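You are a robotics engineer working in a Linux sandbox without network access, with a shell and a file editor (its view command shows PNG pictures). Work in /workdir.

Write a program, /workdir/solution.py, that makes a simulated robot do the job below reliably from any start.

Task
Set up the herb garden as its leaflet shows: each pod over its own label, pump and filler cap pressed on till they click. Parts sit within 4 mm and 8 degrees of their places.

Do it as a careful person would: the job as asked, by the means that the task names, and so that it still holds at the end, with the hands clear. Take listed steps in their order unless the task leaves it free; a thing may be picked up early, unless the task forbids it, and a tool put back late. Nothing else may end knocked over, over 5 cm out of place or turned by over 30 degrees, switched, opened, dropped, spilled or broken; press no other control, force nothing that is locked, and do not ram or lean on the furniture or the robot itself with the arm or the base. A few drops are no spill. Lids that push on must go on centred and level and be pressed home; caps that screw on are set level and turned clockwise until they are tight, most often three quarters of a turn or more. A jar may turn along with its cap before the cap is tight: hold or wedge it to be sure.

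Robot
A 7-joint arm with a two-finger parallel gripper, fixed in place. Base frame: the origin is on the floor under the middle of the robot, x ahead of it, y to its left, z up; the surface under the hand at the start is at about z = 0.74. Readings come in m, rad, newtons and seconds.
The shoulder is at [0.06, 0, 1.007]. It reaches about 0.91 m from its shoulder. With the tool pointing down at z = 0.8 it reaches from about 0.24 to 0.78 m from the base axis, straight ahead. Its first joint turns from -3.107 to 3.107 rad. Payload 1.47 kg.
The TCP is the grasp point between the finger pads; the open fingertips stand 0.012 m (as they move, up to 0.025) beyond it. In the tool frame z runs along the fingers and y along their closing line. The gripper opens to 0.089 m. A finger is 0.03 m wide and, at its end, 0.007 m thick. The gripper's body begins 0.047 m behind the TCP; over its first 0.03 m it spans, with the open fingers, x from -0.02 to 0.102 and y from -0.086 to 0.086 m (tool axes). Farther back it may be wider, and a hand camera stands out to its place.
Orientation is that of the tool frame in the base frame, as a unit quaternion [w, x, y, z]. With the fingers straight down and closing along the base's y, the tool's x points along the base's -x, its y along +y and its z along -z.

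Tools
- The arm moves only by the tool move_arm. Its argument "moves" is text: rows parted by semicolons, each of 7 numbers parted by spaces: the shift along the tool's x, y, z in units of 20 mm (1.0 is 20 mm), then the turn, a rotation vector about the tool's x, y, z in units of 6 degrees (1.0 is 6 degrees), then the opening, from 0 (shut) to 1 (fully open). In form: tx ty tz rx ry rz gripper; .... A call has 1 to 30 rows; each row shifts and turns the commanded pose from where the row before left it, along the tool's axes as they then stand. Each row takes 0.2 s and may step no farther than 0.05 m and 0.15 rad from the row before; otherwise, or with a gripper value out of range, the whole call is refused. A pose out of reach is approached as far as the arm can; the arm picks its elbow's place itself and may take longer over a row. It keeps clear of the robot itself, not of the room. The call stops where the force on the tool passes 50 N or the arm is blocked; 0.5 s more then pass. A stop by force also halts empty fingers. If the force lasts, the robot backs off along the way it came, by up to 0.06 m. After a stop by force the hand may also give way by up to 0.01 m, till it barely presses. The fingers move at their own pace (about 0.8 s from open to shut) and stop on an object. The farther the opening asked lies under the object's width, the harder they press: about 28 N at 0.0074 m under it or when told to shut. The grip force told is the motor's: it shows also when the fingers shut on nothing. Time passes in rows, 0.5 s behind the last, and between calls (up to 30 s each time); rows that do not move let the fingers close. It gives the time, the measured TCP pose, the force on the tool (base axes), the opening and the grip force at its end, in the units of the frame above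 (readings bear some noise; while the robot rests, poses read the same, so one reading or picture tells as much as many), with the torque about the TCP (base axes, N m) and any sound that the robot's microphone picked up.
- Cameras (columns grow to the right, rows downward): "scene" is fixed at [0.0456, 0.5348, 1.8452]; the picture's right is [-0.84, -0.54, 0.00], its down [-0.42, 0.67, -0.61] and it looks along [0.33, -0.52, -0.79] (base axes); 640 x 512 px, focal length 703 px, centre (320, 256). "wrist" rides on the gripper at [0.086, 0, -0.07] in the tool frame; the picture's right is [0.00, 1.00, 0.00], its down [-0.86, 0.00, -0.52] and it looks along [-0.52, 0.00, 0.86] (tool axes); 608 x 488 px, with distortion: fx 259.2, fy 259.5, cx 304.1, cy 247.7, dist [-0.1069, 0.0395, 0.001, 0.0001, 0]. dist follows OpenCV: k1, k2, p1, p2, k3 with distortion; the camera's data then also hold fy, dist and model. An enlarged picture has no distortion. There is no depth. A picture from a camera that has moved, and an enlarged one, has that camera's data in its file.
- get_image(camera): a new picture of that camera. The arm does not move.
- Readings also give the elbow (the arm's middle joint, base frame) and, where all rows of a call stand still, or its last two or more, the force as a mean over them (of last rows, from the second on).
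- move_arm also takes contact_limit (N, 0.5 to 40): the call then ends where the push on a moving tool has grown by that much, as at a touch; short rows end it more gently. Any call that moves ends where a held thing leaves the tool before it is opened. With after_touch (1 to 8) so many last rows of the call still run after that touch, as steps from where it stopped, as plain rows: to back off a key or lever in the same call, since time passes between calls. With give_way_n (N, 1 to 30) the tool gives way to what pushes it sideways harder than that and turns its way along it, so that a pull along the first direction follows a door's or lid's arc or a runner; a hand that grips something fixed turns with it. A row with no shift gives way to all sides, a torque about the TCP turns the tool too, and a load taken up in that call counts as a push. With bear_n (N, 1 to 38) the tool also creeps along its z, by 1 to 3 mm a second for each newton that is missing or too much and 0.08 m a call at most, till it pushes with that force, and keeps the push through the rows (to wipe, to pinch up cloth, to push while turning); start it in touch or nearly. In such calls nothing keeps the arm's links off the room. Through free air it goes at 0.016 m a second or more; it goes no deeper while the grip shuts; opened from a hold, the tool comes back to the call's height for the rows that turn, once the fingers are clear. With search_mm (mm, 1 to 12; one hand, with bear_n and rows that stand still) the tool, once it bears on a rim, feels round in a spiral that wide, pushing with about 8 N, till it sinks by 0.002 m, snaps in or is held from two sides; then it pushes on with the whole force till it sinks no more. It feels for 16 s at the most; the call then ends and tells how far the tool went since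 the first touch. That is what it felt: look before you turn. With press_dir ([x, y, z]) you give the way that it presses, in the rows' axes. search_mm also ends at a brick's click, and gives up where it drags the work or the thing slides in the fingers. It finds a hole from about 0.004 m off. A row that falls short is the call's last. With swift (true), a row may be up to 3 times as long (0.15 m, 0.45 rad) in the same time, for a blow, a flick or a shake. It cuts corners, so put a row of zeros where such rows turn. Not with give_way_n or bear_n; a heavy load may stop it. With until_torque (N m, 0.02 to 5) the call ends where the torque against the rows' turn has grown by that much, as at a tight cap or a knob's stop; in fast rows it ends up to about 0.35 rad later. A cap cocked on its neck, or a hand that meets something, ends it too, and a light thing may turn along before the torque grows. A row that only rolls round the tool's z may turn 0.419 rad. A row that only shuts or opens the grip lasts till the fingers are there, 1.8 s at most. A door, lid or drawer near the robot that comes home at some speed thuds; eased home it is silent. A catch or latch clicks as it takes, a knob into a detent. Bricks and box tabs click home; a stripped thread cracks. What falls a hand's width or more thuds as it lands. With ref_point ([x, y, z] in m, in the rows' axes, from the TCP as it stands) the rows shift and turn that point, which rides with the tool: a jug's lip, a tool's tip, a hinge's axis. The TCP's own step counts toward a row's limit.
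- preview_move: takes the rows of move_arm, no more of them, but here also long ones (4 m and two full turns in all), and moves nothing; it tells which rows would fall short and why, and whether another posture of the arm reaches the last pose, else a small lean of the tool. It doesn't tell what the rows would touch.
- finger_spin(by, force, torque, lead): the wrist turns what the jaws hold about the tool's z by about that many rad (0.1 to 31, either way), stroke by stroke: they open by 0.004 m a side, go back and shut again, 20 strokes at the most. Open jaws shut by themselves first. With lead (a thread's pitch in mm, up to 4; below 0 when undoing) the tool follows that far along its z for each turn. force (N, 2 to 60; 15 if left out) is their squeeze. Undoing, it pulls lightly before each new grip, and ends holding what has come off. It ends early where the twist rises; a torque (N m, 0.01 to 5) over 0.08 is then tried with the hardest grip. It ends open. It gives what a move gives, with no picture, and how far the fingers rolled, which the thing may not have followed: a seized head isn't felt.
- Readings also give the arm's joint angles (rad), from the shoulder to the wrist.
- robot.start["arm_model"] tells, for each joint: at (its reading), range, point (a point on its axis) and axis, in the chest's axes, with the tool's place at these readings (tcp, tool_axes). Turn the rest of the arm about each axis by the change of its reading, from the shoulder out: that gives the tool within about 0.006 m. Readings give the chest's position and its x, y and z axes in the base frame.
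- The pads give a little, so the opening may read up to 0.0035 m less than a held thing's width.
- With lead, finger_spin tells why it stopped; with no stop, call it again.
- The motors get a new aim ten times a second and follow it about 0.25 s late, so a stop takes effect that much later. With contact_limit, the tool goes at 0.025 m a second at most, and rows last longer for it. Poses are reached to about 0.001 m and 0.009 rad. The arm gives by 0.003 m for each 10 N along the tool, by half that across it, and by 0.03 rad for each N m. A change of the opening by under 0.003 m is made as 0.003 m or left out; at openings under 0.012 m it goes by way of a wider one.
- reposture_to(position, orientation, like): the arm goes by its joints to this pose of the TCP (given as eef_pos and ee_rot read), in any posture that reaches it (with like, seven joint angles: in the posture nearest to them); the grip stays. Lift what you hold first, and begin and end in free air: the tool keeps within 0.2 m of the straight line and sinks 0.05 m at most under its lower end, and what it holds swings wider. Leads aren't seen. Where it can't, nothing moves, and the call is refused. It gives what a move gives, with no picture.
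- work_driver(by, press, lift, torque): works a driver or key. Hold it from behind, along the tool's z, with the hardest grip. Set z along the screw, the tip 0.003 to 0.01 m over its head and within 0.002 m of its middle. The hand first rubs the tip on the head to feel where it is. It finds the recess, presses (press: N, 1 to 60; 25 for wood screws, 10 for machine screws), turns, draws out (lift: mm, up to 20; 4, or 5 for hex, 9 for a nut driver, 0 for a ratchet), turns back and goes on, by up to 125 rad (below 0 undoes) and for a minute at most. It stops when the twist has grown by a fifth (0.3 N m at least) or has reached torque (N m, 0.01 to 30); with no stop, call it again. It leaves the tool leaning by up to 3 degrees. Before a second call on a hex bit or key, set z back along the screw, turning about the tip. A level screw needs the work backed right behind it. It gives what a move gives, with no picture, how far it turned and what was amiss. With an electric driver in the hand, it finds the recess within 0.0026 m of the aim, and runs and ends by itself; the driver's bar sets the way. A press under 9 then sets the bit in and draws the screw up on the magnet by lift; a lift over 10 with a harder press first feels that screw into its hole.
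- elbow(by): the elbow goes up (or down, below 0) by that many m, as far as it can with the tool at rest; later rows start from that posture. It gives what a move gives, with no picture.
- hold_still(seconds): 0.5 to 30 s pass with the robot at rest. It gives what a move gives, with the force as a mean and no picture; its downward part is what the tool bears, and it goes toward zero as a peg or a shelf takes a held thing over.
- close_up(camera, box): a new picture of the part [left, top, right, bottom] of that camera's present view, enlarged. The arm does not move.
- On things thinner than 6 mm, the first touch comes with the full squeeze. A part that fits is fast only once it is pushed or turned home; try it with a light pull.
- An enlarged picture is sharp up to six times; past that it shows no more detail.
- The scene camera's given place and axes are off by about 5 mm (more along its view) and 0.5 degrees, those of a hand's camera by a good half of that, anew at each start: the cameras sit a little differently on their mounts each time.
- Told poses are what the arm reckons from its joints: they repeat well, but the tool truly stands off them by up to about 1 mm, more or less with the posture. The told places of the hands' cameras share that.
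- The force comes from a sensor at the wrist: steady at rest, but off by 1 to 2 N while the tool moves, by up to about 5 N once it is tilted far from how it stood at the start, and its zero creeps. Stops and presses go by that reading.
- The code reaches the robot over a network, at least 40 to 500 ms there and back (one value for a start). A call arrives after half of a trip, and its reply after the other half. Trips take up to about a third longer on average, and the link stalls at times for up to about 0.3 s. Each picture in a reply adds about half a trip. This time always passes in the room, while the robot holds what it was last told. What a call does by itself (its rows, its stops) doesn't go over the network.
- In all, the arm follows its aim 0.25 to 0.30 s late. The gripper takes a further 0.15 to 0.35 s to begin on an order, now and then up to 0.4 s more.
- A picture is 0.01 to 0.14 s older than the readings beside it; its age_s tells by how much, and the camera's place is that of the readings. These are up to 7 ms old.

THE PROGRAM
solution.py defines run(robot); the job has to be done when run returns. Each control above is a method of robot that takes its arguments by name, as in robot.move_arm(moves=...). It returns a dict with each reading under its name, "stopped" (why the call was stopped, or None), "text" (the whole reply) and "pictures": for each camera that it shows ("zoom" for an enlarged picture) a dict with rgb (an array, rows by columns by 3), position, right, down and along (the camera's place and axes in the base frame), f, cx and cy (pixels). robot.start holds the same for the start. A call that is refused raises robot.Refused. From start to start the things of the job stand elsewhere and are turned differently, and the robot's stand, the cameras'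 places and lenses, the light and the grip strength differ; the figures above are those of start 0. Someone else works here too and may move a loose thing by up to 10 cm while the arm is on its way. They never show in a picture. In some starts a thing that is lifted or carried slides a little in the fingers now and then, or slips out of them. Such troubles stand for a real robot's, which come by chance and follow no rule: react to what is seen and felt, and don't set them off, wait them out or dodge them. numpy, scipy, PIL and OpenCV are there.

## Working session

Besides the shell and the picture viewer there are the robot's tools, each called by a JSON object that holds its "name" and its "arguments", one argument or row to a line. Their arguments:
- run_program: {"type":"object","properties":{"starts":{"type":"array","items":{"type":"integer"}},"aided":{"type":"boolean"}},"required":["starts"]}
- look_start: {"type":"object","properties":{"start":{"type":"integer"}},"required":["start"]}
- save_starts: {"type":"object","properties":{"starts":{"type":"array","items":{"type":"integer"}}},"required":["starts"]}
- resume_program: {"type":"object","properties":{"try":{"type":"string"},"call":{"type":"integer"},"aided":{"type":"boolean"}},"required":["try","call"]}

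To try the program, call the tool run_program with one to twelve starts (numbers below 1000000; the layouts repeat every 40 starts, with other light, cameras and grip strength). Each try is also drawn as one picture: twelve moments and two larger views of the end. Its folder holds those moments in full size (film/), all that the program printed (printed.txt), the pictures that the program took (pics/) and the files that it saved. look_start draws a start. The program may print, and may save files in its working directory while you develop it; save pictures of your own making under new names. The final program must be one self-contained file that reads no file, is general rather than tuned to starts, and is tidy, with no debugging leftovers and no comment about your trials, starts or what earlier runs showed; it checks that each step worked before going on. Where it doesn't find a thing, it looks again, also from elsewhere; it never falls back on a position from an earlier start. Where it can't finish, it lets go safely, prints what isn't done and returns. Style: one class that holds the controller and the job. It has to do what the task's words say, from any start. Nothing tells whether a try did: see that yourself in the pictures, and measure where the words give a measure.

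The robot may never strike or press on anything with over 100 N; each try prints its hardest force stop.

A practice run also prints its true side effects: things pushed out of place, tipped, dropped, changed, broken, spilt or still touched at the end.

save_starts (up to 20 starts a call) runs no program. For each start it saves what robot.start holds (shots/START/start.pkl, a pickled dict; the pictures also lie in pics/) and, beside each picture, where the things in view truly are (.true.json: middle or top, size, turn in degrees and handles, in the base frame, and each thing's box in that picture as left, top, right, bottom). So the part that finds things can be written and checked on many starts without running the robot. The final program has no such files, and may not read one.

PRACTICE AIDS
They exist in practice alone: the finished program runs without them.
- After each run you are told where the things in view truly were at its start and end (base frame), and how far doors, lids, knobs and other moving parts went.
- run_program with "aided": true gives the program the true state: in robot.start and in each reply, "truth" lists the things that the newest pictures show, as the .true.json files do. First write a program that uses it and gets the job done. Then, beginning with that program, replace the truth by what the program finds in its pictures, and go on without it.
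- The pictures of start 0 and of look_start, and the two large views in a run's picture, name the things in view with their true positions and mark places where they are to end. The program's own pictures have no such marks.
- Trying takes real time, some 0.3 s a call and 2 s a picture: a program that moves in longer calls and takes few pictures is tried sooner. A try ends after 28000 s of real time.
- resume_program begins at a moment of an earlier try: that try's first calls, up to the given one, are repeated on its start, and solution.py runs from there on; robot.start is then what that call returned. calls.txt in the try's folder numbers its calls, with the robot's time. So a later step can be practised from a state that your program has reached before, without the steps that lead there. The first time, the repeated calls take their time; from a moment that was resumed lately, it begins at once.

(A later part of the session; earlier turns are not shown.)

```bash
cd /workdir && cat src/a_head.py src/b_parts.py src/b_class.py src/c_motion.py
```

```text
"""Sets up the herb garden kit in the order of its leaflet.

Parts are found by fitting their outlines to pictures of the hand camera, which is first calibrated on
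the tank. Grips and routes are chosen with a model of the hand, the arm and the bench. Each part is
measured before it is taken, again in the fingers, and once more in its place; after a setback the
robot looks over the bench and tries anew. Poses are 4 x 4 matrices; lengths are in metres.
"""
from contextlib import suppress
from itertools import cycle, permutations, product
from types import SimpleNamespace as Record

import cv2
import numpy as np
from numpy.linalg import inv, norm
from scipy.fft import fft2, ifft2
from scipy.ndimage import gaussian_filter, maximum_filter
from scipy.spatial.transform import Rotation

UP = np.array([0.0, 0.0, 1.0])
DOWN = np.diag([-1.0, 1.0, -1.0, 1.0])
FULL_OPENING = 0.0888
HARDEST_PRESS = 47
BOARD_THICKNESS = 0.008
BOARD_LEVEL = 0.74 + BOARD_THICKNESS


# ---- Poses and solids ----


def pose(shift=(0, 0, 0), turn=(0, 0, 0)):
    """A pose from a shift and a rotation vector."""
    matrix = np.eye(4)
    matrix[:3, :3] = cv2.Rodrigues(np.array(turn, float))[0]
    matrix[:3, 3] = shift
    return matrix


def spin(degrees):
    """A turn about z."""
    return pose(turn=np.radians(degrees) * UP)


def pitch(degrees):
    """A turn about y."""
    return pose(turn=(0, np.radians(degrees), 0))


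def raised(frame, height):
    return pose(height * UP) @ frame


def carry(frame, points):
    """Points of a frame, given in the frame's parent."""
    return np.asarray(points) @ frame[:3, :3].T + frame[:3, 3]


def turn_of(frame):
    return Rotation.from_matrix(frame[..., :3, :3]).as_rotvec()


def unit(vectors):
    return vectors / np.maximum(norm(vectors, axis=-1, keepdims=True), 1e-12)


def wrap(angle):
    return (angle + np.pi) % (2 * np.pi) - np.pi


def swing(start, end):
    """The rotation vector of the shortest turn from one direction to another."""
    axis = np.cross(start, end)
    return unit(axis) * np.arctan2(norm(axis), start @ end)


def summits(scores):
    """Where scores that run round a circle have their peaks, the highest first."""
    peaks = np.flatnonzero(scores == maximum_filter(scores, 5, mode="wrap"))
    return peaks[np.argsort(-scores[peaks])]


def tilt_of(frame):
    """The angle of a frame's z from the vertical, in degrees."""
    return np.degrees(np.arccos(np.clip(frame[2, 2], -1, 1)))


def grounded(kind, frame, level):
    """A part's pose, raised or lowered till its lowest point is at a level."""
    return raised(frame, level - carry(frame, SHAPES[kind].edges[:, :3])[:, 2].min())


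def overturned(kind, frame):
    """A part's pose turned end over end about its middle."""
    return frame @ pose(2 * SHAPES[kind].middle) @ pitch(180)


def box(xs, ys, zs):
    """A solid: its middle's pose, its half sizes and whether it is round about z."""
    low, high = np.sort(np.array([xs, ys, zs], float)).T
    return pose((low + high) / 2), (high - low) / 2, False


def drum(radius, zs, x=0.0, y=0.0):
    """An upright round solid."""
    return box((x - radius, x + radius), (y - radius, y + radius), zs)[:2] + (True,)


def placed(frame, solids):
    """Solids of a frame, given in the frame's parent."""
    return [(frame @ middle, half, rounded) for middle, half, rounded in solids]


def above_board(solids):
    return [solid for solid in solids if carry(solid[0], solid[1])[2] > BOARD_LEVEL + 0.002]


def distance(points, solids):
    """How far points lie outside the nearest of the solids; below zero inside."""
    nearest = np.full(points.shape[:-1], 1.0)
    for middle, half, rounded in solids:
        over = abs((points - middle[:3, 3]) @ middle[:3, :3])
        if rounded:
            over[..., 0], over[..., 1] = np.hypot(over[..., 0], over[..., 1]), -1
        over -= half
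        gap = norm(np.maximum(over, 0), axis=-1) + np.minimum(over.max(-1), 0)
        nearest = np.minimum(nearest, gap)
    return nearest


def hidden(points, eye, solids):
    """Which points have one of the solids between them and the eye."""
    if not solids:
        return np.zeros(len(points), bool)
    middles, halves, rounded = (np.array(column) for column in zip(*solids))
    start = (points - middles[:, None, :3, 3]) @ middles[:, :3, :3]
    ray = (eye - points) @ middles[:, :3, :3] + 1e-9
    near, far = (-halves[:, None] - start) / ray, (halves[:, None] - start) / ray
    enter, leave = np.minimum(near, far).max(2), np.maximum(near, far).min(2)
    square = (ray[..., :2] ** 2).sum(2)
    closest = -(start[..., :2] * ray[..., :2]).sum(2) / square
    inside = closest ** 2 - ((start[..., :2] ** 2).sum(2) - halves[:, :1] ** 2) / square
    chord = np.where(rounded[:, None], np.sqrt(np.maximum(inside, 0)), np.inf)
    enter, leave = np.maximum(enter, closest - chord), np.minimum(leave, closest + chord)
    return (np.maximum(enter, 0) + 0.001 / norm(eye - points, axis=1) < np.minimum(leave, 1)).any(0)


def balls(solids):
    """Balls (x, y, z, radius) that stand in for solids when clearances are worked out."""
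    found = []
    for middle, half, rounded in solids:
        radius = half.min()
        steps = [np.linspace(radius - h, h - radius, 1 + int(np.ceil(
            2 * (h - radius) / max(1.5 * radius, 0.008) - 1e-6))) for h in half]
        inner = np.array(list(product(*steps)))
        if rounded:
            inner[:, :2] /= np.maximum(norm(inner[:, :2], axis=1, keepdims=True)
                                       / (half[0] - radius + 1e-9), 1)
        else:
            corners = np.array(list(product((-1, 1), repeat=3))) * (half - radius / 5)
            found.append(np.c_[carry(middle, corners), np.full(8, radius / 5)])
        found.append(np.c_[carry(middle, inner), np.full(len(inner), radius)])
    return np.vstack(found)


# ---- The hand ----

def tip_reach(opening):
    """How far the fingertips stand beyond the TCP; the fingers swing on 55 mm links."""
    return np.sqrt(0.055 ** 2 - (0.0355 - (FULL_OPENING - opening) / 2) ** 2) - 0.0298


def finger_solids(opening):
    """The pads, their backs and the links of both fingers, in the tool frame."""
    tip, solids = tip_reach(opening), []
    knuckle = np.array([0.046 + 0.39 * opening, -0.036 - 0.35 * opening])
    for side in (-1, 1):
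        face = side * opening / 2
        solids += [box((-0.0155, 0.0155), (face, face + side * 0.007), (tip - 0.039, tip)),
                   box((-0.009, 0.009), (face + side * 0.006, face + side * 0.014),
                       (tip - 0.039, tip - 0.008)),
                   box((-0.014, 0.014), (face + side * 0.003, face + side * 0.018),
                       (tip - 0.06, tip - 0.038)),
                   box((-0.007, 0.007), (face + side * 0.014, side * (knuckle[0] + 0.007)),
                       (knuckle[1] - 0.012, (knuckle[1] + tip - 0.03) / 2))]
    return solids


HAND_BODY = [box((-0.027, 0.027), (-0.051, 0.051), (-0.1, -0.047)),
             box((-0.036, 0.036), (-0.05, 0.05), (-0.15, -0.095)),
             box((-0.057, -0.03), (-0.022, 0.022), (-0.12, -0.08)),
             drum(0.04, (-0.29, -0.13))]
HAND_CAMERA = [box((0.076, 0.108), (-0.014, 0.014), (-0.098, -0.061)),
               box((0.04, 0.085), (-0.008, 0.008), (-0.125, -0.09))]
CAMERA = pose((0.086, 0, -0.07)) @ pitch(-31.1) @ spin(90)


def hand_solids(*openings):
    """The hand with its fingers at each of the openings."""
    return sum(map(finger_solids, openings), HAND_BODY + HAND_CAMERA)


# ---- The kit ----

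def line(start, end, shade=0, count=10):
    """Samples of an edge: place, direction, and shade (1: brighter to its left, -1: darker)."""
    start, end = np.array(start, float), np.array(end, float)
    places = start + np.outer(np.linspace(0.08, 0.92, count), end - start)
    return np.c_[places, np.tile(unit(end - start), (count, 1)), np.full(count, shade)]


def rectangle(xs, ys, z, shade=0, spacing=0.008):
    """Edge samples of a level rectangle."""
    corners = np.array([(xs[0], ys[0], z), (xs[1], ys[0], z), (xs[1], ys[1], z), (xs[0], ys[1], z)])
    return np.vstack([line(a, b, shade, max(5, int(norm(b - a) / spacing)))
                      for a, b in zip(corners, np.roll(corners, -1, 0))])


def circle(radius, z, shade=0, x=0.0, y=0.0, count=40):
    """Edge samples of a level circle."""
    angle = np.arange(count) * 2 * np.pi / count
    cos, sin, one = np.cos(angle), np.sin(angle), np.ones(count)
    return np.c_[x + radius * cos, y + radius * sin, z * one, -sin, cos, 0 * one, shade * one]


def flanks(profile, eye):
    """Samples of the lines along which a round part's sides turn away from the eye."""
    samples, bearing = [np.empty((0, 7))], np.arctan2(eye[1], eye[0])
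    for (r0, z0), (r1, z1) in zip(profile, profile[1:]):
        cos = (r0 + (r1 - r0) * (eye[2] - z0) / max(z1 - z0, 1e-9)) / np.hypot(eye[0], eye[1])
        if z1 - z0 > 0.004 and abs(cos) < 1:
            for angle in (bearing - np.arccos(cos), bearing + np.arccos(cos)):
                out = np.array([np.cos(angle), np.sin(angle), 0])
                samples.append(line(r0 * out + z0 * UP, r1 * out + z1 * UP, 0, 2 + int((z1 - z0) / 0.004)))
    return np.vstack(samples)


def tints(colours):
    """Warmth, greenness and lightness; the first two hardly change with the amount of light."""
    return np.log(colours + 6) @ np.float32([[1, -0.68, 1 / 3], [0, 1, 1 / 3], [-1, -0.32, 1 / 3]])


def grip(point, width, depth, lean=0, side=0.0, turn=0, cost=0.0):
    """A hold with a point of the part so deep between the pads and so far off their middle."""
    tool = (pose(point) @ spin(turn) @ pitch(lean) @ DOWN
            @ pose((side, 0, depth - tip_reach(width))))
    return Record(tool=tool, point=np.array(point), width=width, rough=False,
                  cost=cost + abs(lean) / 40 + abs(side) / 0.05)


def fitting(grips, solids):
    """Those grips in which the hand does not run into the part itself, the cheapest first."""
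    hands = {width: balls(hand_solids(width + 0.002)) for width in {hold.width for hold in grips}}
    return sorted((hold for hold in grips if (distance(carry(hold.tool, hands[hold.width][:, :3]), solids)
                                              > hands[hold.width][:, 3]).all()), key=lambda hold: hold.cost)


def rough_grips(shape, frame):
    """Grips across a part as it happens to lie, only good for getting it out of a tight spot."""
    body, grips = balls(shape.solids), []
    for yaw, lean, depth in product(range(0, 360, 20), (0, 25, 50), (0.006, -0.002)):
        axes = inv(frame) @ pose(carry(frame, shape.middle)) @ spin(yaw) @ pitch(lean)
        x, y, z = carry(inv(axes), body[:, :3]).T
        between = (abs(x) < 0.0155 + body[:, 3]) & (z + body[:, 3] > -depth)
        low, high = (y - body[:, 3])[between].min(initial=1), (y + body[:, 3])[between].max(initial=-1)
        if 0 < high - low < 0.075:
            hold = grip((0, (low + high) / 2, 0), round(high - low + 0.001, 3), depth,
                        cost=8 + lean / 40 + 100 * (high - low) - 300 * depth)
            hold.tool, hold.point, hold.rough = axes @ hold.tool, carry(axes, hold.point), True
            grips.append(hold)
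    return fitting(grips, shape.solids) + [Record(**{**vars(hold), "rough": True}) for hold in shape.grips]


def leaning_grips(height, width, cost=0.0, leans=range(15, 136, 15)):
    """Grips across a part's axis at a height, with the hand leaning either way."""
    return [grip((0, 0, height), width, depth, sign * lean, side, cost=cost)
            for lean, sign in product(leans, (1, -1))
            for depth, side in ((0.008, 0), (0.006, 0.011), (0.006, -0.011))]


def angular(solids, edges, tint, grips=(), turns=(0,), twist=3.0):
    """A part made of blocks."""
    middle = np.average([solid[0][:3, 3] for solid in solids], 0, [solid[1].prod() for solid in solids])
    edges = np.vstack(edges)
    return Record(solids=solids, core=solids, profile=[], round=False, edges=edges, tint=tint, turns=turns,
                  grips=fitting(grips, solids), middle=middle, twist=twist,
                  radius=norm(edges[:, :3] - middle, axis=1).max(),
                  long_axes=np.eye(3)[:, [edges[:, :3].std(0).argmax()]])


def turned(profile, rings, tint, grips):
    """A part that is round about its z, from radii and heights in millimetres."""
    profile, solids, core = np.array(profile) / 1000, [], []
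    for (r0, z0), (r1, z1) in zip(profile, profile[1:]):
        if z1 > z0:
            solids.append(drum(max(r0, r1), (z0, z1)))
            cuts = np.linspace((r0, z0), (r1, z1), 2 + int(min(abs(r1 - r0), z1 - z0) / 0.001))
            core += [drum(min(a[0], b[0]) - 0.0002, (a[1], b[1])) for a, b in zip(cuts, cuts[1:])]
    shape = angular(solids, [circle(r / 1000, z / 1000, count=int(12 + 1.5 * r)) for r, z in rings],
                    tint, grips, range(0, 360, 15), 12)
    shape.profile, shape.core, shape.round, shape.long_axes = profile, core, True, np.eye(3)
    return shape


def pod(tint):
    """A seed pod; the herbs differ in colour alone."""
    return turned([(11.5, 0), (14.8, 30), (14.8, 55)], [(11.5, 0), (14.8, 55), (12.8, 55)], tint,
                  [grip((0, 0, 0.049), 0.03, 0.006)] + leaning_grips(0.048, 0.03)
                  + leaning_grips(0.036, 0.03, 1.0))


# Colours: the middle and the half range of warmth, greenness and lightness beside the board's.
BLACK = (-0.05, 0, -2.0), (0.3, 0.12, 1.45)
WHITE = (0, 0, 0.3), (0.2, 0.03, 0.9)
OFF_WHITE = (0.05, 0, 0), (0.25, 0.04, 0.9)
GREY_GREEN = (-0.08, 0.052, 0), (0.2, 0.03, 0.9)
PALE_GREEN = (-0.1, 0.085, 0.2), (0.3, 0.055, 1)
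GREEN = (0.22, 0.5, 0), (0.4, 0.3, 2)
PURPLE = (-0.12, -0.33, 0), (0.35, 0.17, 2)
YELLOW = (1.25, 0.17, 0), (0.55, 0.15, 2)
RED = (1.05, -0.55, 0), (0.55, 0.3, 2)
BLUE = (-0.85, 0.16, 0), (0.45, 0.17, 2)

# Places in the tank's frame: the origin lies under the tank's middle, x points to its socket.
PEG, CUP, NECK, SOCKET = (-0.018, -0.095), (0.026, -0.116), (-0.02, -0.112), (0.072, 0.0)
HOLES = (0.095, 0.025, -0.045)
LAMP_BLOCKS = (((-0.092, -0.0538), (-0.109, 0.109), (0.001, 0.015)),
               ((-0.054, -0.014), (-0.0116, 0.0116), (0.0004, 0.0156)),
               ((-0.0146, 0.0146), (-0.0146, 0.0146), (0.0004, 0.0275)))
SHAPES = {
    "tank": angular(
        [box((-0.055, 0.055), (-0.15, 0.15), (0, 0.008)), box((0.054, 0.09), (-0.018, 0.018), (0, 0.059)),
         box((-0.055, -0.048), (-0.15, 0.15), (0, 0.059)), box((0.048, 0.055), (-0.15, 0.15), (0, 0.059)),
         box((-0.055, 0.055), (-0.15, -0.143), (0, 0.059)), box((-0.055, 0.055), (0.143, 0.15), (0, 0.059)),
         drum(0.0135, (0, 0.03), *CUP)],
        [rectangle((-0.055, 0.055), (-0.15, 0.15), 0.0595, 1),
         rectangle((-0.0515, 0.0515), (-0.1465, 0.1465), 0.0595, -1),
         rectangle((-0.055, 0.055), (-0.15, 0.15), 0, spacing=0.02),
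         rectangle((0.0627, 0.0813), (-0.0093, 0.0093), 0.06, -1),
         rectangle((0.054, 0.09), (-0.018, 0.018), 0.06)[:15], circle(0.0105, 0.03, -1, *CUP, 20)], WHITE),
< truncated lines 339-369 >
...                   [(8.8, 0), (9.8, 2), (9.8, 26), (3, 74.5), (0.9, 78)], RED,
                    [grip((0, 0, 0.07), 0.006, 0.007)] + leaning_grips(0.07, 0.006)
                    + leaning_grips(0.018, 0.0196, 1.0)),
    "basket": turned([(15, 0), (20, 38.5), (26, 38.5), (26, 40), (20, 40), (20, 50)],
                     [(15, 0), (26, 38.5), (26, 40), (20, 50), (17, 50)], BLACK,
                     [grip((0, 0, 0.046), 0.04, 0.0045)] + leaning_grips(0.039, 0.052, 0.3)),
    "basil": pod(GREEN),
    "sage": pod(PURPLE),
    "dill": pod(YELLOW),
    "dome": turned([(24.2, 0), (24.2, 21.5), (21, 28), (12, 31)], [(24.2, 0), (24.2, 21.5), (21, 28)],
                   PALE_GREEN,
                   [grip((0, 0, 0.015), 0.048, 0.007)] + leaning_grips(0.017, 0.048)),
    "cap": turned([(16, 0), (16, 14), (14, 16)], [(12.5, 0), (16, 0), (16, 14), (14, 16)], BLUE,
                  [grip((0, 0, 0.01), 0.032, 0.006)] + leaning_grips(0.012, 0.032)
                  + leaning_grips(0.004, 0.032, leans=(105, 120, 135, 150))),
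}

# What the hand keeps clear of: the bench in the tank's frame, then two solids in the base frame.
BOARD = box((-0.25, 0.13), (-0.37, 0.37), (-BOARD_THICKNESS, 0))
TABLE = box((-0.8, 0.6), (-1.2, 1.2), (-0.1, -BOARD_THICKNESS))
POST_STAND = pose((-0.1, -0.2, 0))
STAND_BLOCK = placed(POST_STAND, [box((-0.018, 0.018), (-0.018, 0.018), (0, 0.024))])[0]
LEAFLET_FOOT = pose((0.18, 0.03, -BOARD_THICKNESS))
LEAFLET = placed(pitch(30), [box((-0.001, 0.03), (-0.215, 0.215), (-0.02, 0.3))])
SURROUNDINGS = [box((0.19, 0.6), (-1, 1), (0, 0.1)), box((-0.3, 0.6), (0.4, 1), (0, 0.1)),
                box((-0.3, 0.6), (-1, -0.43), (0, 0.1))]
ROBOT_COLUMN = [drum(0.07, (0.6, 0.9), 0.06), drum(0.095, (0.88, 1.07), 0.06)]
UNEXPLORED = box((0.15, 1), (-1, 1), (0.6, 0.96))


def step(kind, owner, place, mouth, sight=(0, 0, 0.025), drops=(0,), press=None, play=0.0004):
    """A step of the leaflet.

    place: where the part goes on its owner; mouth: how high above that it enters; sight: where it is
    held for a look before that; drops: from how high it may be let go; play: the sideways error allowed;
    press: the opening and the height for pressing it home; catch: within what height it counts as in.
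    """
    return Record(kind=kind, owner=owner, place=pose(place), mouth=mouth, sight=np.array(sight),
                  drops=drops, press=press, play=play, catch=0.0045 if press else min(0.01, 0.6 * mouth),
                  part=None, detours=0, doubted=False)


def leaflet_steps(tank, herbs):
    """All the steps in the leaflet's order, given the herbs in the order of the holes."""
    falls = (0, 0.003, 0.006, 0.01)
    deck = step("deck", tank, (0, 0, 0.052), 0.034, (-0.09, 0, 0.03))
    deck.catch = 0.0045
    baskets = [step("basket", deck, (0, y, -0.032), 0.038, drops=falls, play=0.002) for y in HOLES]
    post = step("post", tank, (*SOCKET, 0.022), 0.038)
    return [step("pump", tank, (*PEG, 0.008), 0.008, press=(0.017, 0.028)),
            step("float", tank, (*CUP, 0.008), 0.022),
            deck,
            *baskets,
            *(step(herb, basket, (0, 0, 0.0035), 0.0465, drops=falls, play=0.002)
              for herb, basket in zip(herbs, baskets)),
            *(step("dome", basket, (0, 0, 0.0412), 0.018, drops=falls[:3]) for basket in baskets),
            step("cap", deck, (*NECK, 0.006), 0.008, press=(0.0, 0.016)),
            post,
            step("lamp", post, (0, 0, 0.168), 0.022, (0, 0, 0.04))]


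HERBS = ("basil", "sage", "dill")
KIT = ("post", "deck", "lamp", "cap", "float", *HERBS, *["dome"] * 3, *["basket"] * 3, "pump")

# Tilts, in degrees, at which round parts are looked for.
UPRIGHT, FALLEN = (0,), (88, 72, 45, 20, 180)

# How far a fit may shift (m) and turn (rad) a part, along and about its axes.
ANY_WAY = (0.01, 0.01, 0.01, 0.3, 0.3, 0.3)
LEVEL = (0.01, 0.01, 0.0005, 0.001, 0.001, 0.1)
NUDGED = (0.002, 0.002, 0.0001, 0.001, 0.001, 0.02)
IN_THE_FINGERS = (0.0004, 0.0005, 0.003, 0.015, 0.07, 0.015)

# Raised where something did not go as planned and the robot has to look again.
Setback = RuntimeError


class HerbGarden:
    """The controller and the job."""

    def __init__(self, robot):
        self.robot = robot
        self.clicked = False
        self.opening = FULL_OPENING
        self.held = self.hold = self.in_hand = self.taken_at = self.bench = self.step = None
        self.spacings = cycle((0.15, 0.19, 0.12, 0.17))
        self.tank = Record(kind="tank", frame=None, seated=True)
        self.parts = [self.tank] + [Record(kind=kind, frame=None, seated=False) for kind in KIT]
        self.leaflet, self.steps, self.false_finds, self.bumps = LEAFLET_FOOT, [], [], []
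        self.correction, self.balance = np.eye(4), np.zeros(3, np.float32)
        self.note(robot.start)

    # ---- The arm ----

    def note(self, reply):
        """Takes over the readings of a reply."""
        w, x, y, z = reply["ee_rot"]
        self.tool = pose(reply["eef_pos"], Rotation.from_quat([x, y, z, w]).as_rotvec())
        self.joints = np.array(reply["joint angles"])
        self.width, self.squeeze = reply["width"], reply["gripper_force"]
        self.force = np.array(reply["wrist_force"])
        self.clicked |= any(sound in str(reply.get("heard")) for sound in ("snap", "click"))
        return reply

    def chain(self, joints):
        """The tool's poses and the joints' places and axes for rows of joint angles."""
        model = self.robot.start["arm_model"]
        frames = np.tile(pose(self.robot.start["chest position"]), (len(joints), 1, 1))
        places, axes = [], []
        for point, axis, angle in zip(np.array(model["point"]), np.array(model["axis"]),
                                      (joints - model["at"]).T):
            places.append(frames[:, :3, :3] @ point + frames[:, :3, 3])
            axes.append(frames[:, :3, :3] @ axis)
            step = np.tile(np.eye(4), (len(joints), 1, 1))
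            step[:, :3, :3] = Rotation.from_rotvec(np.outer(angle, axis)).as_matrix()
            step[:, :3, 3] = point - step[:, :3, :3] @ point
            frames = frames @ step
        tool = pose(model["tcp"], Rotation.from_matrix(np.array(model["tool_axes"]).T).as_rotvec())
        return frames @ tool, np.stack(places, 1), np.stack(axes, 1)

    def postures(self, tools):
        """Joint angles with the elbow on top for tool poses, and how much room the joints keep."""
        bearing = np.arctan2(tools[:, 1, 3], tools[:, 0, 3] - 0.06)
        heading = np.array([self.heading(tool)[0] for tool in tools])
        joints = np.tile([0.0, 0.2, 0.0, 1.6, 0.0, 1.35, 0.0], (len(tools), 1))
        joints[:, 0], joints[:, 6] = bearing, wrap(np.pi + bearing - heading)
        for _ in range(25):
            reached, places, axes = self.chain(joints)
            error = np.c_[tools[:, :3, 3] - reached[:, :3, 3],
                          0.3 * turn_of(tools @ inv(reached))]
            lever = np.cross(axes, reached[:, None, :3, 3] - places)
            slope = np.concatenate([lever, 0.3 * axes], 2)
            slope[:, 2] = 0
            step = (slope @ np.linalg.solve(slope.transpose(0, 2, 1) @ slope + 1e-4 * np.eye(6),
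                                            error[..., None]))[..., 0]
            joints += step / np.maximum(abs(step).max(1, keepdims=True) / 0.4, 1)
            joints[:, 3] = np.maximum(joints[:, 3], 0.35)
        joints[:, 6] = wrap(joints[:, 6])
        low, high = np.array(self.robot.start["arm_model"]["range"]).T
        low[1], low[3], low[5] = -0.75, 0.58, 0.15
        room = np.minimum(joints - low, high - joints).min(1)
        return joints, np.where(norm(error, axis=1) < 0.002, room, -1.0)

    @staticmethod
    def heading(tool):
        """A tool pose's turn about the vertical, and the lean that follows it."""
        lean = swing(-UP, tool[:3, 2])
        return turn_of(pose(turn=-lean) @ tool @ DOWN)[2], lean

    def arm_clearance(self, joints, solids):
        """The gap between the forearm and the solids, for rows of joint angles."""
        places = self.chain(joints)[1]
        share = np.linspace(0, 1, 7)[:, None]
        forearm = places[:, None, 3] * (1 - share) + places[:, None, 5] * share
        return distance(forearm, solids).min(1) - 0.06

    @staticmethod
    def gaps(tools, shape, solids):
        """The gap between balls that ride with the tool and each solid, for each tool pose."""
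        points = shape[:, :3] @ tools[:, :3, :3].transpose(0, 2, 1) + tools[:, None, :3, 3]
        hubs, reach = points.mean(1), norm(shape[:, :3] - shape[:, :3].mean(0), axis=1) + shape[:, 3]
        gaps = np.full((len(tools), len(solids)), 0.03)
        for column, solid in enumerate(solids):
            near = distance(hubs, [solid]) < reach.max() + 0.03
            gaps[near, column] = (distance(points[near], [solid]) - shape[:, 3]).min(1, initial=0.03)
        return gaps

    def send(self, tools, opening=None, rests=0, **options):
        """Moves through tool poses, one a row; gives why the arm stopped, if it did."""
        if opening is not None:
            self.opening = float(np.clip(opening, 0, FULL_OPENING))
        steps = [inv(a) @ b for a, b in zip([self.tool] + tools, tools)] + [np.eye(4)] * rests
        rows = [" ".join(f"{value:.4f}" for value in [*step[:3, 3] / 0.02, *turn_of(step) / np.radians(6),
                                                      self.opening / FULL_OPENING]) for step in steps]
        for first in range(0, len(rows), 30):
            reply = self.note(self.robot.move_arm(moves="; ".join(rows[first:first + 30]), **options))
            if reply["stopped"] or "out of reach" in reply["text"]:
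                return reply["stopped"] or "out of reach"
        return None

    def between(self, start, end, stride, whole_turns=0):
        """Evenly spaced tool poses from one pose to another."""
        (first, first_lean), (last, last_lean) = self.heading(start), self.heading(end)
        turn = wrap(last - first) + 2 * np.pi * whole_turns
        shift = end[:3, 3] - start[:3, 3]
        count = int(max(norm(shift) / stride, (abs(turn) + norm(last_lean - first_lean)) / 0.135)) + 1
        return [pose(start[:3, 3] + share * shift, first_lean + share * (last_lean - first_lean))
                @ pose(turn=(first + share * turn) * UP) @ DOWN
                for share in np.arange(1, count + 1) / count]

    def straight(self, goal, stride=0.02, **options):
        return self.send(self.between(self.tool, goal, stride), **options)

    def centre(self, point, target, play):
        """Takes out what a move has left of the sideways error of a point that rides with the tool."""
        for _ in range(4):
            error = (target - carry(self.tool, point)) * (1, 1, 0)
            if norm(error) < play or self.send([pose(0.7 * error) @ self.tool], rests=1):
                break

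    def set_fingers(self, opening):
        self.send([], opening, rests=1)

    def within_reach(self, tool):
        """A pose, shifted towards the middle of the arm's range as far as it takes to reach it."""
        outward = tool[:3, 3] * (1, 1, 0)
        way = unit(outward) * np.sign(0.45 - norm(outward))
        tools = np.array([pose(way * shift) @ tool for shift in np.arange(0, 0.4, 0.015)])
        return tools[np.minimum(self.postures(tools)[1], 0.08).argmax()]

    def routes(self, goal):
        """Ways up, across and down to a pose, the lowest first."""
        start = self.tool
        joints = self.postures(np.array([start, goal]))[0]
        roll = self.joints[6] + wrap(joints[0, 6] - self.joints[6])
        turn = joints[1, 0] - joints[0, 0] - joints[1, 6] + roll
        shortest = wrap(self.heading(goal)[0] - self.heading(start)[0])
        whole_turns = round((turn - shortest) / (2 * np.pi))
        stride = 0.04 if self.held is None else 0.025
        lowest = max(start[2, 3], goal[2, 3])
        for height in np.arange(lowest, max(lowest + 0.01, 1.25), 0.03):
            corners = [self.within_reach(raised(end, height - end[2, 3])) for end in (start, goal)]
            yield (self.between(start, corners[0], stride) + corners[:1]
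                   + self.between(*corners, stride, whole_turns) + corners[1:]
                   + self.between(corners[1], goal, 0.016))

    def clear_route(self, goal, opening):
        """The lowest route to a pose that keeps well clear of everything."""
        solids = self.obstacles()
        shape = balls(hand_solids(self.width, opening) if self.held is None else
                      hand_solids(self.width) + placed(self.in_hand, SHAPES[self.held.kind].solids))
        ends = self.gaps(np.array([self.tool, goal]), shape, solids).min(0)
        wanted, best = np.minimum(0.02, ends - 0.001), (np.inf, None)
        for route in self.routes(goal):
            tools = np.array(route)
            halves = tools.copy()
            halves[1:, :3, 3] = (tools[1:, :3, 3] + tools[:-1, :3, 3]) / 2
            gaps = self.gaps(np.concatenate([tools, halves]), shape, solids).min(0)
            lack = (wanted - gaps).max()
            if lack >= best[0] or (gaps < np.minimum(0.002, wanted)).any():
                continue
            joints, room = self.postures(tools)
            lack = max(lack, 0.01 - self.arm_clearance(joints, solids[len(ROBOT_COLUMN):]).min())
            lack += 0.01 * (room.min() < -0.05)
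            best = min(best, (lack, route), key=lambda option: option[0])
            if lack <= 0:
                break
        if best[0] > 0.03:
            raise Setback("no clear route")
        return best[1]

    def go(self, goal, opening):
        """Follows a clear route; gives why the arm stopped short, if it did."""
        for _ in range(3):
            stopped = self.send(self.clear_route(goal, opening), opening, rests=1)
            if stopped != "out of reach":
                break
        return stopped

    def raise_elbow(self):
        """The elbow wanders sideways as the arm moves; this brings it back on top, high over the bench."""
        for _ in range(4):
            if not self.go(self.within_reach(raised(self.tool, 1.22 - self.tool[2, 3])), self.opening):
                break
        x, y, z, w = Rotation.from_matrix(self.tool[:3, :3]).as_quat()
        with suppress(self.robot.Refused):
            self.note(self.robot.reposture_to(position=self.tool[:3, 3].tolist(), orientation=[w, x, y, z],
                                              like=self.postures(self.tool[None])[0][0].tolist()))

    def travel(self, goal, opening=None):
        """Takes the tool to a pose through free air."""
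        if abs(self.joints[2]) > (0.6 if self.held is None else 1.3):
            self.raise_elbow()
        stopped = self.go(goal, self.opening if opening is None else opening)
        if stopped or norm(self.tool[:3, 3] - goal[:3, 3]) > 0.01:
            raise Setback(f"the arm did not get there ({stopped})")
```

```bash
cd /workdir && cat src/d_vision.py
```

```text
    # ---- Seeing ----

    def photograph(self, points):
        """A view of the hand camera, enlarged to take in the points."""
        lens = self.robot.start["pictures"]["wrist"]
        size = np.array(lens["rgb"].shape[1::-1])
        local = carry(inv(self.tool @ CAMERA), points).reshape(-1, 3)
        slopes = np.clip(local[:, :2] / np.maximum(local[:, 2:], 0.01), -0.8, (0.8, 0.6))
        low, high = lens["f"] * np.array([slopes.min(0), slopes.max(0)]) + (lens["cx"], lens["cy"])
        half = np.clip(((high - low + 40) / size).max(), 0.25, 0.75) * size / 2
        middle = np.clip((low + high) / 2, half + 1, size - half - 1)
        sides = [int(side) for side in (*middle - half, *middle + half)]
        return self.view_of(self.robot.close_up(camera="wrist", box=sides)["pictures"]["zoom"])

    def view_of(self, picture):
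        """A picture with its camera's data and the solids of the hand that show in it."""
        told = np.eye(4)
        told[:3] = np.array([picture[key] for key in ("right", "down", "along", "position")]).T
        return Record(rgb=cv2.GaussianBlur(picture["rgb"].astype(np.float32), (0, 0), 0.9), told=told,
                      f=picture["f"], centre=np.array([picture["cx"], picture["cy"]]) - 0.5,
                      hand=placed(self.tool, finger_solids(self.width) + HAND_BODY[:1]), maps={})

    def pixels(self, view, points):
        local = carry(inv(view.told @ self.correction), points)
        return (view.f * local[..., :2] / np.maximum(local[..., 2:], 1e-3) + view.centre).astype(np.float32)

    def sample(self, view, image, points):
        """A picture's values where rows of points show in it."""
        return cv2.remap(image, self.pixels(view, points), None, cv2.INTER_LINEAR,
                         borderMode=cv2.BORDER_REPLICATE)

    def in_sight(self, view, points, solids):
        """Which points lie in a view and are hidden neither by the solids nor by the hand."""
        pixels = self.pixels(view, points)
        inside = ((pixels > 4) & (pixels < np.array(view.rgb.shape[1::-1]) - 5)).all(1)
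        inside[inside] = ~hidden(points[inside], (view.told @ self.correction)[:3, 3], solids + view.hand)
        return inside

    def likeness(self, colours, kind):
        """How much colours look like those of a part, from 0 to 1."""
        middle, spread = np.float32(SHAPES[kind].tint)
        return 1 / (1 + (((tints(colours) - self.balance - middle) / spread) ** 2).sum(-1) ** 3)

    def balance_colours(self, views):
        """Takes the colour cast from the white things and the wooden board, which fill the views."""
        values = np.vstack([tints(view.rgb[::4, ::4]).reshape(-1, 3) for view in views])
        values = values[(abs(values[:, 1]) < 0.13) & (values[:, 2] > np.median(values[:, 2]) - 0.4)]
        whites = np.arange(-0.3, 0.7, 0.01)
        counts = [[np.count_nonzero(abs(values[:, 0] - white - more) < 0.05) for white in whites]
                  for more in (0, 0.46)]
        white = whites[np.prod(counts, 0, float).argmax()]
        board = values[abs(values[:, 0] - white - 0.46) < 0.1]
        self.balance = np.float32(np.median(board, 0) - (0.46, 0, 0))

    def edges_seen(self, view, kind, frame, solids):
        """A part's edges in a view: places, directions, normals, shades and the side the part is on."""
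        shape, eye = SHAPES[kind], (inv(frame) @ view.told @ self.correction)[:3, 3]
        edges = np.vstack([shape.edges, flanks(shape.profile, eye)])
        edges = edges[self.in_sight(view, carry(frame, edges[:, :3]), solids)]
        edges = edges[~hidden(edges[:, :3], eye, shape.core)]
        places, directions, shades = edges[:, :3], edges[:, 3:6], edges[:, 6]
        normals = unit(np.cross(eye - places, directions))
        left, right = (hidden(2 * (places + offset * normals) - eye, eye, shape.core)
                       for offset in (0.0015, -0.0015))
        return (carry(frame, places), directions @ frame[:3, :3].T, normals @ frame[:3, :3].T,
                shades, left.astype(float) - right)

    def measure(self, view, kind, frame, solids, span):
        """How far, along their normals, the picture shows a part's edges from where they are expected."""
        places, directions, normals, shades, sides = self.edges_seen(view, kind, frame, solids)
        if not len(places):
            return np.empty((0, 9))
        pixel = norm(places - view.told[:3, 3], axis=1) / view.f
        step = np.maximum(span / 8, 0.7 * pixel)
        shifts = np.outer(step, np.arange(-13, 14))
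        across = places[:, None] + shifts[..., None] * normals[:, None]
        along = (pixel[:, None] * directions)[:, None]
        colours = np.mean([self.sample(view, view.rgb, across + count * along) for count in (-2, 0, 2)], 0)
        rise = (2 * (colours[:, 4:-2] - colours[:, 2:-4]) + colours[:, 5:-1] - colours[:, 1:-5]) / 3
        slope = norm(rise, axis=2)
        contrast = slope / (colours[:, 3:-3].mean(2) + 40)
        like = self.likeness(colours, kind)
        fitting = 1 + 2 * np.maximum(sides[:, None] * (like[:, 6:] - like[:, :-6]), -0.4)
        peaks = (slope >= np.roll(slope, 1, 1)) & (slope > np.roll(slope, -1, 1)) & (contrast > 0.025)
        peaks[:, [0, -1]] = False
        merit = (peaks * (rise[..., 2] * shades[:, None] >= 0) * np.minimum(contrast, 0.5) ** 0.5 * fitting
                 * np.exp(-(shifts[:, 3:-3] / (span + 1.5 * pixel[:, None])) ** 2))
        rows, best = np.arange(len(places)), np.clip(merit.argmax(1), 1, 19)
        before, top, after = (slope[rows, best + beside] for beside in (-1, 0, 1))
        between = np.clip(0.5 * (before - after) / np.minimum(before - 2 * top + after, -1e-6), -1, 1)
        offsets = np.where(merit.max(1) > 0.01, (best - 10 + between) * step, 1.0)
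        return np.c_[places, normals, offsets, pixel, sides]

    def fit(self, kind, frame, views, solids, slack=ANY_WAY, span=0.006, axes=None, calibrate=False):
        """Shifts and turns a part till its edges lie on the pictures'; also gives the share that do."""
        axes = frame @ pose(SHAPES[kind].middle) if axes is None else axes
        camera_slack = np.repeat((0.003, 0.006) if calibrate else (1e-7, 1e-7), 3)
        stiffness = 1 / np.r_[slack, camera_slack] ** 2
        relative, correction, total = inv(axes) @ frame, self.correction, np.zeros(12)
        for span in np.geomspace(span, 0.0008, 6):
            slopes, found = [], [self.measure(view, kind, frame, solids, span) for view in views]
            for view, edges in zip(views, found):
                slopes.append(np.hstack([sign * np.c_[edges[:, 3:6] @ base[:3, :3], np.cross(
                    edges[:, :3] - base[:3, 3], edges[:, 3:6]) @ base[:3, :3]]
                    for sign, base in ((1, axes @ pose(total[:3])), (-1, view.told))]))
            slopes, (offsets, pixel) = np.vstack(slopes), np.vstack(found)[:, 6:8].T
            noise, step = 0.0003 + 0.6 * pixel, np.zeros(12)
            for _ in range(5):
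                misses = offsets - slopes @ step
                weights = (0.4 / noise / (1 + (misses / (noise + span / 2)) ** 2)) ** 2
                step = np.linalg.solve(slopes.T * weights @ slopes + np.diag(stiffness),
                                       slopes.T @ (weights * offsets) - stiffness * total)
            total += step
            frame = axes @ pose(total[:3], total[3:6]) @ relative
            self.correction = correction @ pose(total[6:9], total[9:])
        return frame, np.count_nonzero(abs(misses) < 1.5 * noise) / (len(misses) + 5)

    def agreement(self, kind, frame, views, solids, shifts=np.zeros((1, 3))):
        """How much more a part's colour shows inside its outline than outside, for each shift."""
        depths = (0.0015, 0.004) if SHAPES[kind].radius < 0.1 else (0.003, 0.009)
        total, count = np.zeros(len(shifts)), 10
        for view in views:
            places, _, normals, _, sides = self.edges_seen(view, kind, frame, solids)
            places, inward = places[sides != 0] + shifts[:, None], (normals * sides[:, None])[sides != 0]
            count += len(inward)
            for depth, sign in product(depths if len(inward) else (), (1, -1)):
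                like = self.sample(view, self.map_of(view, kind), places + sign * depth * inward)
                total += sign * like.sum(1) / 2
        return total / count

    def map_of(self, view, kind):
        """How much each pixel of a view looks like a part."""
        if kind not in view.maps:
            view.maps[kind] = self.likeness(view.rgb, kind)
        return view.maps[kind]

    def spots(self, kind, views, area):
        """Places about a frame where the views agree on a patch of the part's colour, best first."""
        shape = SHAPES[kind]
        grid = carry(area, np.mgrid[-0.34:0.26:0.004, -0.52:0.52:0.004, 0.005:0.1:0.015].T)
        rows = grid.reshape(-1, *grid.shape[2:])
        votes, voters = np.zeros(rows.shape[:2]), 0.7
        for view in views:
            pixels = self.pixels(view, rows)
            inside = ((pixels > 0) & (pixels < view.rgb.shape[1::-1])).all(-1)
            votes += inside * self.sample(view, self.map_of(view, kind), rows)
            voters += inside
        votes, size = (votes / voters).reshape(grid.shape[:3]), min(shape.radius, 0.07) / 0.004
        votes = gaussian_filter(votes, (0, size / 3, size / 3)) - gaussian_filter(votes, (0, size, size))
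        peaks = (votes == maximum_filter(votes, (5, size, size))) & (votes > 0.02)
        return grid[peaks][np.argsort(-votes[peaks])]

    def poses_near(self, kind, spot, tilts, views, solids):
        """For each tilt, a round part's likeliest poses about a spot, resting on what lies beneath."""
        below = spot - np.outer(np.arange(0.002, 0.12, 0.002), UP)
        ground = max(below[distance(below, solids) < 0, 2], default=BOARD_LEVEL)
        shifts = np.mgrid[-0.012:0.013:0.004, -0.012:0.013:0.004, -0.006:0.007:0.006].reshape(3, -1).T
        views = [view for view in views if self.in_sight(view, spot[None], []).any()]
        found, centred = [], pose(-SHAPES[kind].middle)
        for tilt in tilts:
            frames = [grounded(kind, pose(spot) @ spin(yaw) @ pitch(tilt) @ centred, ground)
                      for yaw in range(0, 360, 360 if tilt % 180 == 0 else 12 if tilt > 60 else 30)]
            scores = np.array([self.agreement(kind, frame, views, solids, shifts) for frame in frames])
            found += [pose(shifts[scores[peak].argmax()]) @ frames[peak]
                      for peak in summits(scores.max(1))[:2]]
        return found

    def over_seat(self, frame):
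        """Whether a pose lies over the seat that the present step is about."""
        return self.step is not None and norm((frame - self.seat_of(self.step))[:2, 3]) < 0.012

    def plausibility(self, kind, frame, solids):
        """How well a part could be resting in a pose: not askew, afloat or inside something."""
        upended = 0.6 if kind == "pump" or self.over_seat(frame) else 0.92
        steady = np.interp(tilt_of(frame), (8, 25, 55, 70, 100, 150), (1, 0.92, 0.85, 0.97, 0.97, upended))
        if self.over_seat(frame):
            return steady
        body = balls(placed(frame, SHAPES[kind].solids))
        gap = (distance(body[:, :3], solids) - body[:, 3]).min()
        return steady * np.interp(gap, (-0.016, -0.007, 0.006, 0.025), (0.4, 1, 1, 0.7))

    def judge(self, kind, frames, views, solids, spans=(0.006,)):
        """The best fit of a part from several starting poses, with its quality from 0 to 1."""
        shape, best = SHAPES[kind], Record(quality=0, support=0, frame=None)
        fits = [self.fit(kind, frame, views, solids, span=span) for frame in frames for span in spans]
        fits += ([self.fit(kind, frame, views, solids) for frame, support in fits if 0.55 < support < 0.85]
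                 + [self.fit(kind, overturned(kind, frame), views, solids) for frame, support in fits
                    if shape.round and support > 0.55 and tilt_of(frame) > 25])
        for frame, support in fits:
            letdowns = sum(other == kind and norm(carry(frame, shape.middle) - place) < 0.6 * shape.radius
                           for other, place in self.false_finds)
            quality = support * 0.8 ** letdowns
            if quality > best.quality and (shape.round or tilt_of(frame) > 12):
                quality *= (1 + self.agreement(kind, frame, views, solids)[0]) / 2 if shape.round else 0.9
                quality *= self.plausibility(kind, frame, solids)
            if quality > best.quality:
                best = Record(quality=quality, frame=frame, support=support)
        return best

    def candidates(self, part, views, solids):
        """Lists of poses that a part may be in, the likeliest and the quickest to try first."""
        kind = part.kind
        if part.frame is not None:
            yield [part.frame]
        if kind == "post":
            yield [self.bench @ POST_STAND]
        if SHAPES[kind].round:
            spots = self.spots(kind, views, self.bench)
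            spots = spots[distance(spots, solids) > -0.002]
            for tilts, batch in ((UPRIGHT, spots[:12]), (FALLEN, spots[:4]),
                                 (UPRIGHT, spots[12:40]), (FALLEN, spots[4:12])):
                for spot in batch:
                    yield self.poses_near(kind, spot, tilts, views, solids)
        else:
            flat = pitch(90 if kind == "post" else 0)
            rests = [grounded(kind, flat, height) for height in (0, 0.03, 0.06, 0.09)]
            rests += [grounded(kind, pitch(tilt) @ spin(side) @ flat, 0) for tilt in (14, 28, 42, 56, 70)
                      for side in ((0,) if kind == "post" else (0, 90, 180, 270))]
            if part.frame is not None:
                last_seen = carry(part.frame, SHAPES[kind].middle)
                for rest in rests:
                    yield self.outlines(kind, views, self.bench, rest, above_board(solids), last_seen)[:4]
            for rest in rests[:4]:
                yield self.outlines(kind, views, self.bench, rest, above_board(solids))[:4]
        if self.step is not None and kind == self.step.kind:
            yield [self.seat_of(self.step)]

    def find(self, part, views):
        """Finds a part in the views, among the things that are not known to be something else."""
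        solids, best = self.obstacles(part), Record(quality=0.33, support=0, frame=None)
        for frames in self.candidates(part, views, solids):
            best = max(best, self.judge(part.kind, frames, views, solids), key=lambda found: found.quality)
            if best.quality > (0.6 if SHAPES[part.kind].round else 0.7):
                break
        if part.kind == "post" and best.frame is not None and part.frame is not None:
            best.frame = min(best.frame, overturned("post", best.frame),
                             key=lambda frame: 1.5 * frame[2, 3] + norm((frame - part.frame)[:3, 3]))
        part.frame = best.frame
        return best

    def edge_plan(self, views, grid):
        """The edges that the views show on a level grid, as complex numbers at twice their angle."""
        field, voters = 0, 0.5
        for view in views:
            plan = cv2.GaussianBlur(np.log(self.sample(view, view.rgb, grid) + 20), (0, 0), 0.6)
            along_x, along_y = np.gradient(plan, axis=(0, 1))
            doubled = ((along_x + 1j * along_y) ** 2).mean(2)
            pixels = self.pixels(view, grid)
            inside = ((pixels > 0) & (pixels < view.rgb.shape[1::-1])).all(-1)
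            field, voters = field + inside * doubled / (abs(doubled) + 0.03 ** 2), voters + inside
        return gaussian_filter(field / voters, 0.7)

    def outlines(self, kind, views, area, rest=np.eye(4), solids=(), near=None):
        """Where a large part, shifted and turned from a rest on an area, matches the views; best first."""
        cell, edges = 0.002, SHAPES[kind].edges
        places, directions = carry(rest, edges[:, :3]), edges[:, 3:6] @ rest[:3, :3].T
        grid = carry(area, np.mgrid[-0.45:0.3495:cell, -0.64:0.6395:cell, 0:1][..., 0].transpose(1, 2, 0))
        storeys = np.round(places[:, 2] / 0.009)
        layers = [storeys == storey for storey in np.unique(storeys)]
        levels = [grid + np.median(places[layer, 2]) * UP for layer in layers]
        weights = 1 if near is None else np.exp(-(norm((grid - near)[..., :2], axis=2) / 0.3) ** 4)
        plans = [self.edge_plan(views, level) * (distance(level, solids) > 0.003) for level in levels]
        spectra = [fft2(np.complex64(plan * weights)) for plan in plans]
        merits, frames = [], []
        for yaw in range(0, 360, 3):
            cells = np.round(carry(spin(yaw), places)[:, :2] / cell).astype(int)
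            doubled, matches = -(carry(spin(yaw), directions) @ (1, 1j, 0)) ** 2, 0
            for layer, spectrum in zip(layers, spectra):
                pattern = np.zeros_like(spectrum)
                np.add.at(pattern, tuple(cells[layer].T), doubled[layer])
                matches += spectrum * fft2(pattern).conj()
            scores = ifft2(matches).real
            best = np.unravel_index(scores.argmax(), scores.shape)
            merits.append(scores[best])
            frames.append(pose(grid[best] - area[:3, 3]) @ area @ spin(yaw) @ rest)
        return [frames[peak] for peak in summits(np.array(merits))]

    def calibrate(self, tank, views):
        """Finds how the camera sits on the hand from views of the tank; the first two face each other."""
        first, second = (self.outlines("tank", [view], tank)[0] for view in views[:2])
        tank = pose((second - first)[:3, 3] / 2) @ first
        rays = unit(carry(inv(views[0].told), [carry(frame, 0.06 * UP) for frame in (first, tank)]))
        self.correction = self.correction @ pose(turn=swing(*rays))
        for used, span in ((views[:2], 0.004), (views, 0.004), (views, 0.002)):
            tank, support = self.fit("tank", tank, used, [], LEVEL, span, calibrate=True)
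        return tank, support

    def read_labels(self, views):
        """The herbs in the order of the holes, by the colours of the labels on the tank's front."""
        scores = np.zeros((len(HOLES), len(HERBS)))
        for (hole, y), view in product(enumerate(HOLES), views):
            patch = np.mgrid[-0.0552:0, y - 0.023:y + 0.024:0.002, 0.029:0.042:0.002].reshape(3, -1).T
            patch = carry(self.tank.frame, patch)
            patch = patch[self.in_sight(view, patch, self.obstacles())]
            if len(patch):
                scores[hole] += [self.sample(view, self.map_of(view, herb), patch[None]).sum()
                                 for herb in HERBS]
        order = max(permutations(range(3)), key=lambda order: scores[range(3), order].sum())
        if np.count_nonzero(scores[range(3), order] > 20) < 2:
            raise Setback("the labels cannot be read")
        return [HERBS[herb] for herb in order]

    def find_leaflet(self, views):
        """Finds where the leaning leaflet stands: there its print looks the same in all the views."""
        face = carry(pitch(30), np.mgrid[0:1, -0.2:0.2:0.0015, 0.005:0.1:0.0015][:, 0].T)
        prints = [np.log(view.rgb[..., 1] + 20) for view in views]
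        prints = [np.clip(picture - cv2.GaussianBlur(picture, (0, 0), 4), -0.2, 0.2) for picture in prints]
        feet = [LEAFLET_FOOT @ pose((shift, 0, 0)) @ spin(yaw)
                for shift in np.arange(-0.04, 0.05, 0.002) for yaw in np.arange(-6, 7, 1.5)]
        scores = []
        for foot in feet:
            seen = np.array([cv2.remap(picture, self.pixels(view, carry(self.bench @ foot, face)), None,
                                       cv2.INTER_LINEAR) for view, picture in zip(views, prints)])
            scores.append((seen.sum(0) ** 2).sum() / (seen ** 2).sum())
        self.leaflet = feet[np.argmax(scores)]
```

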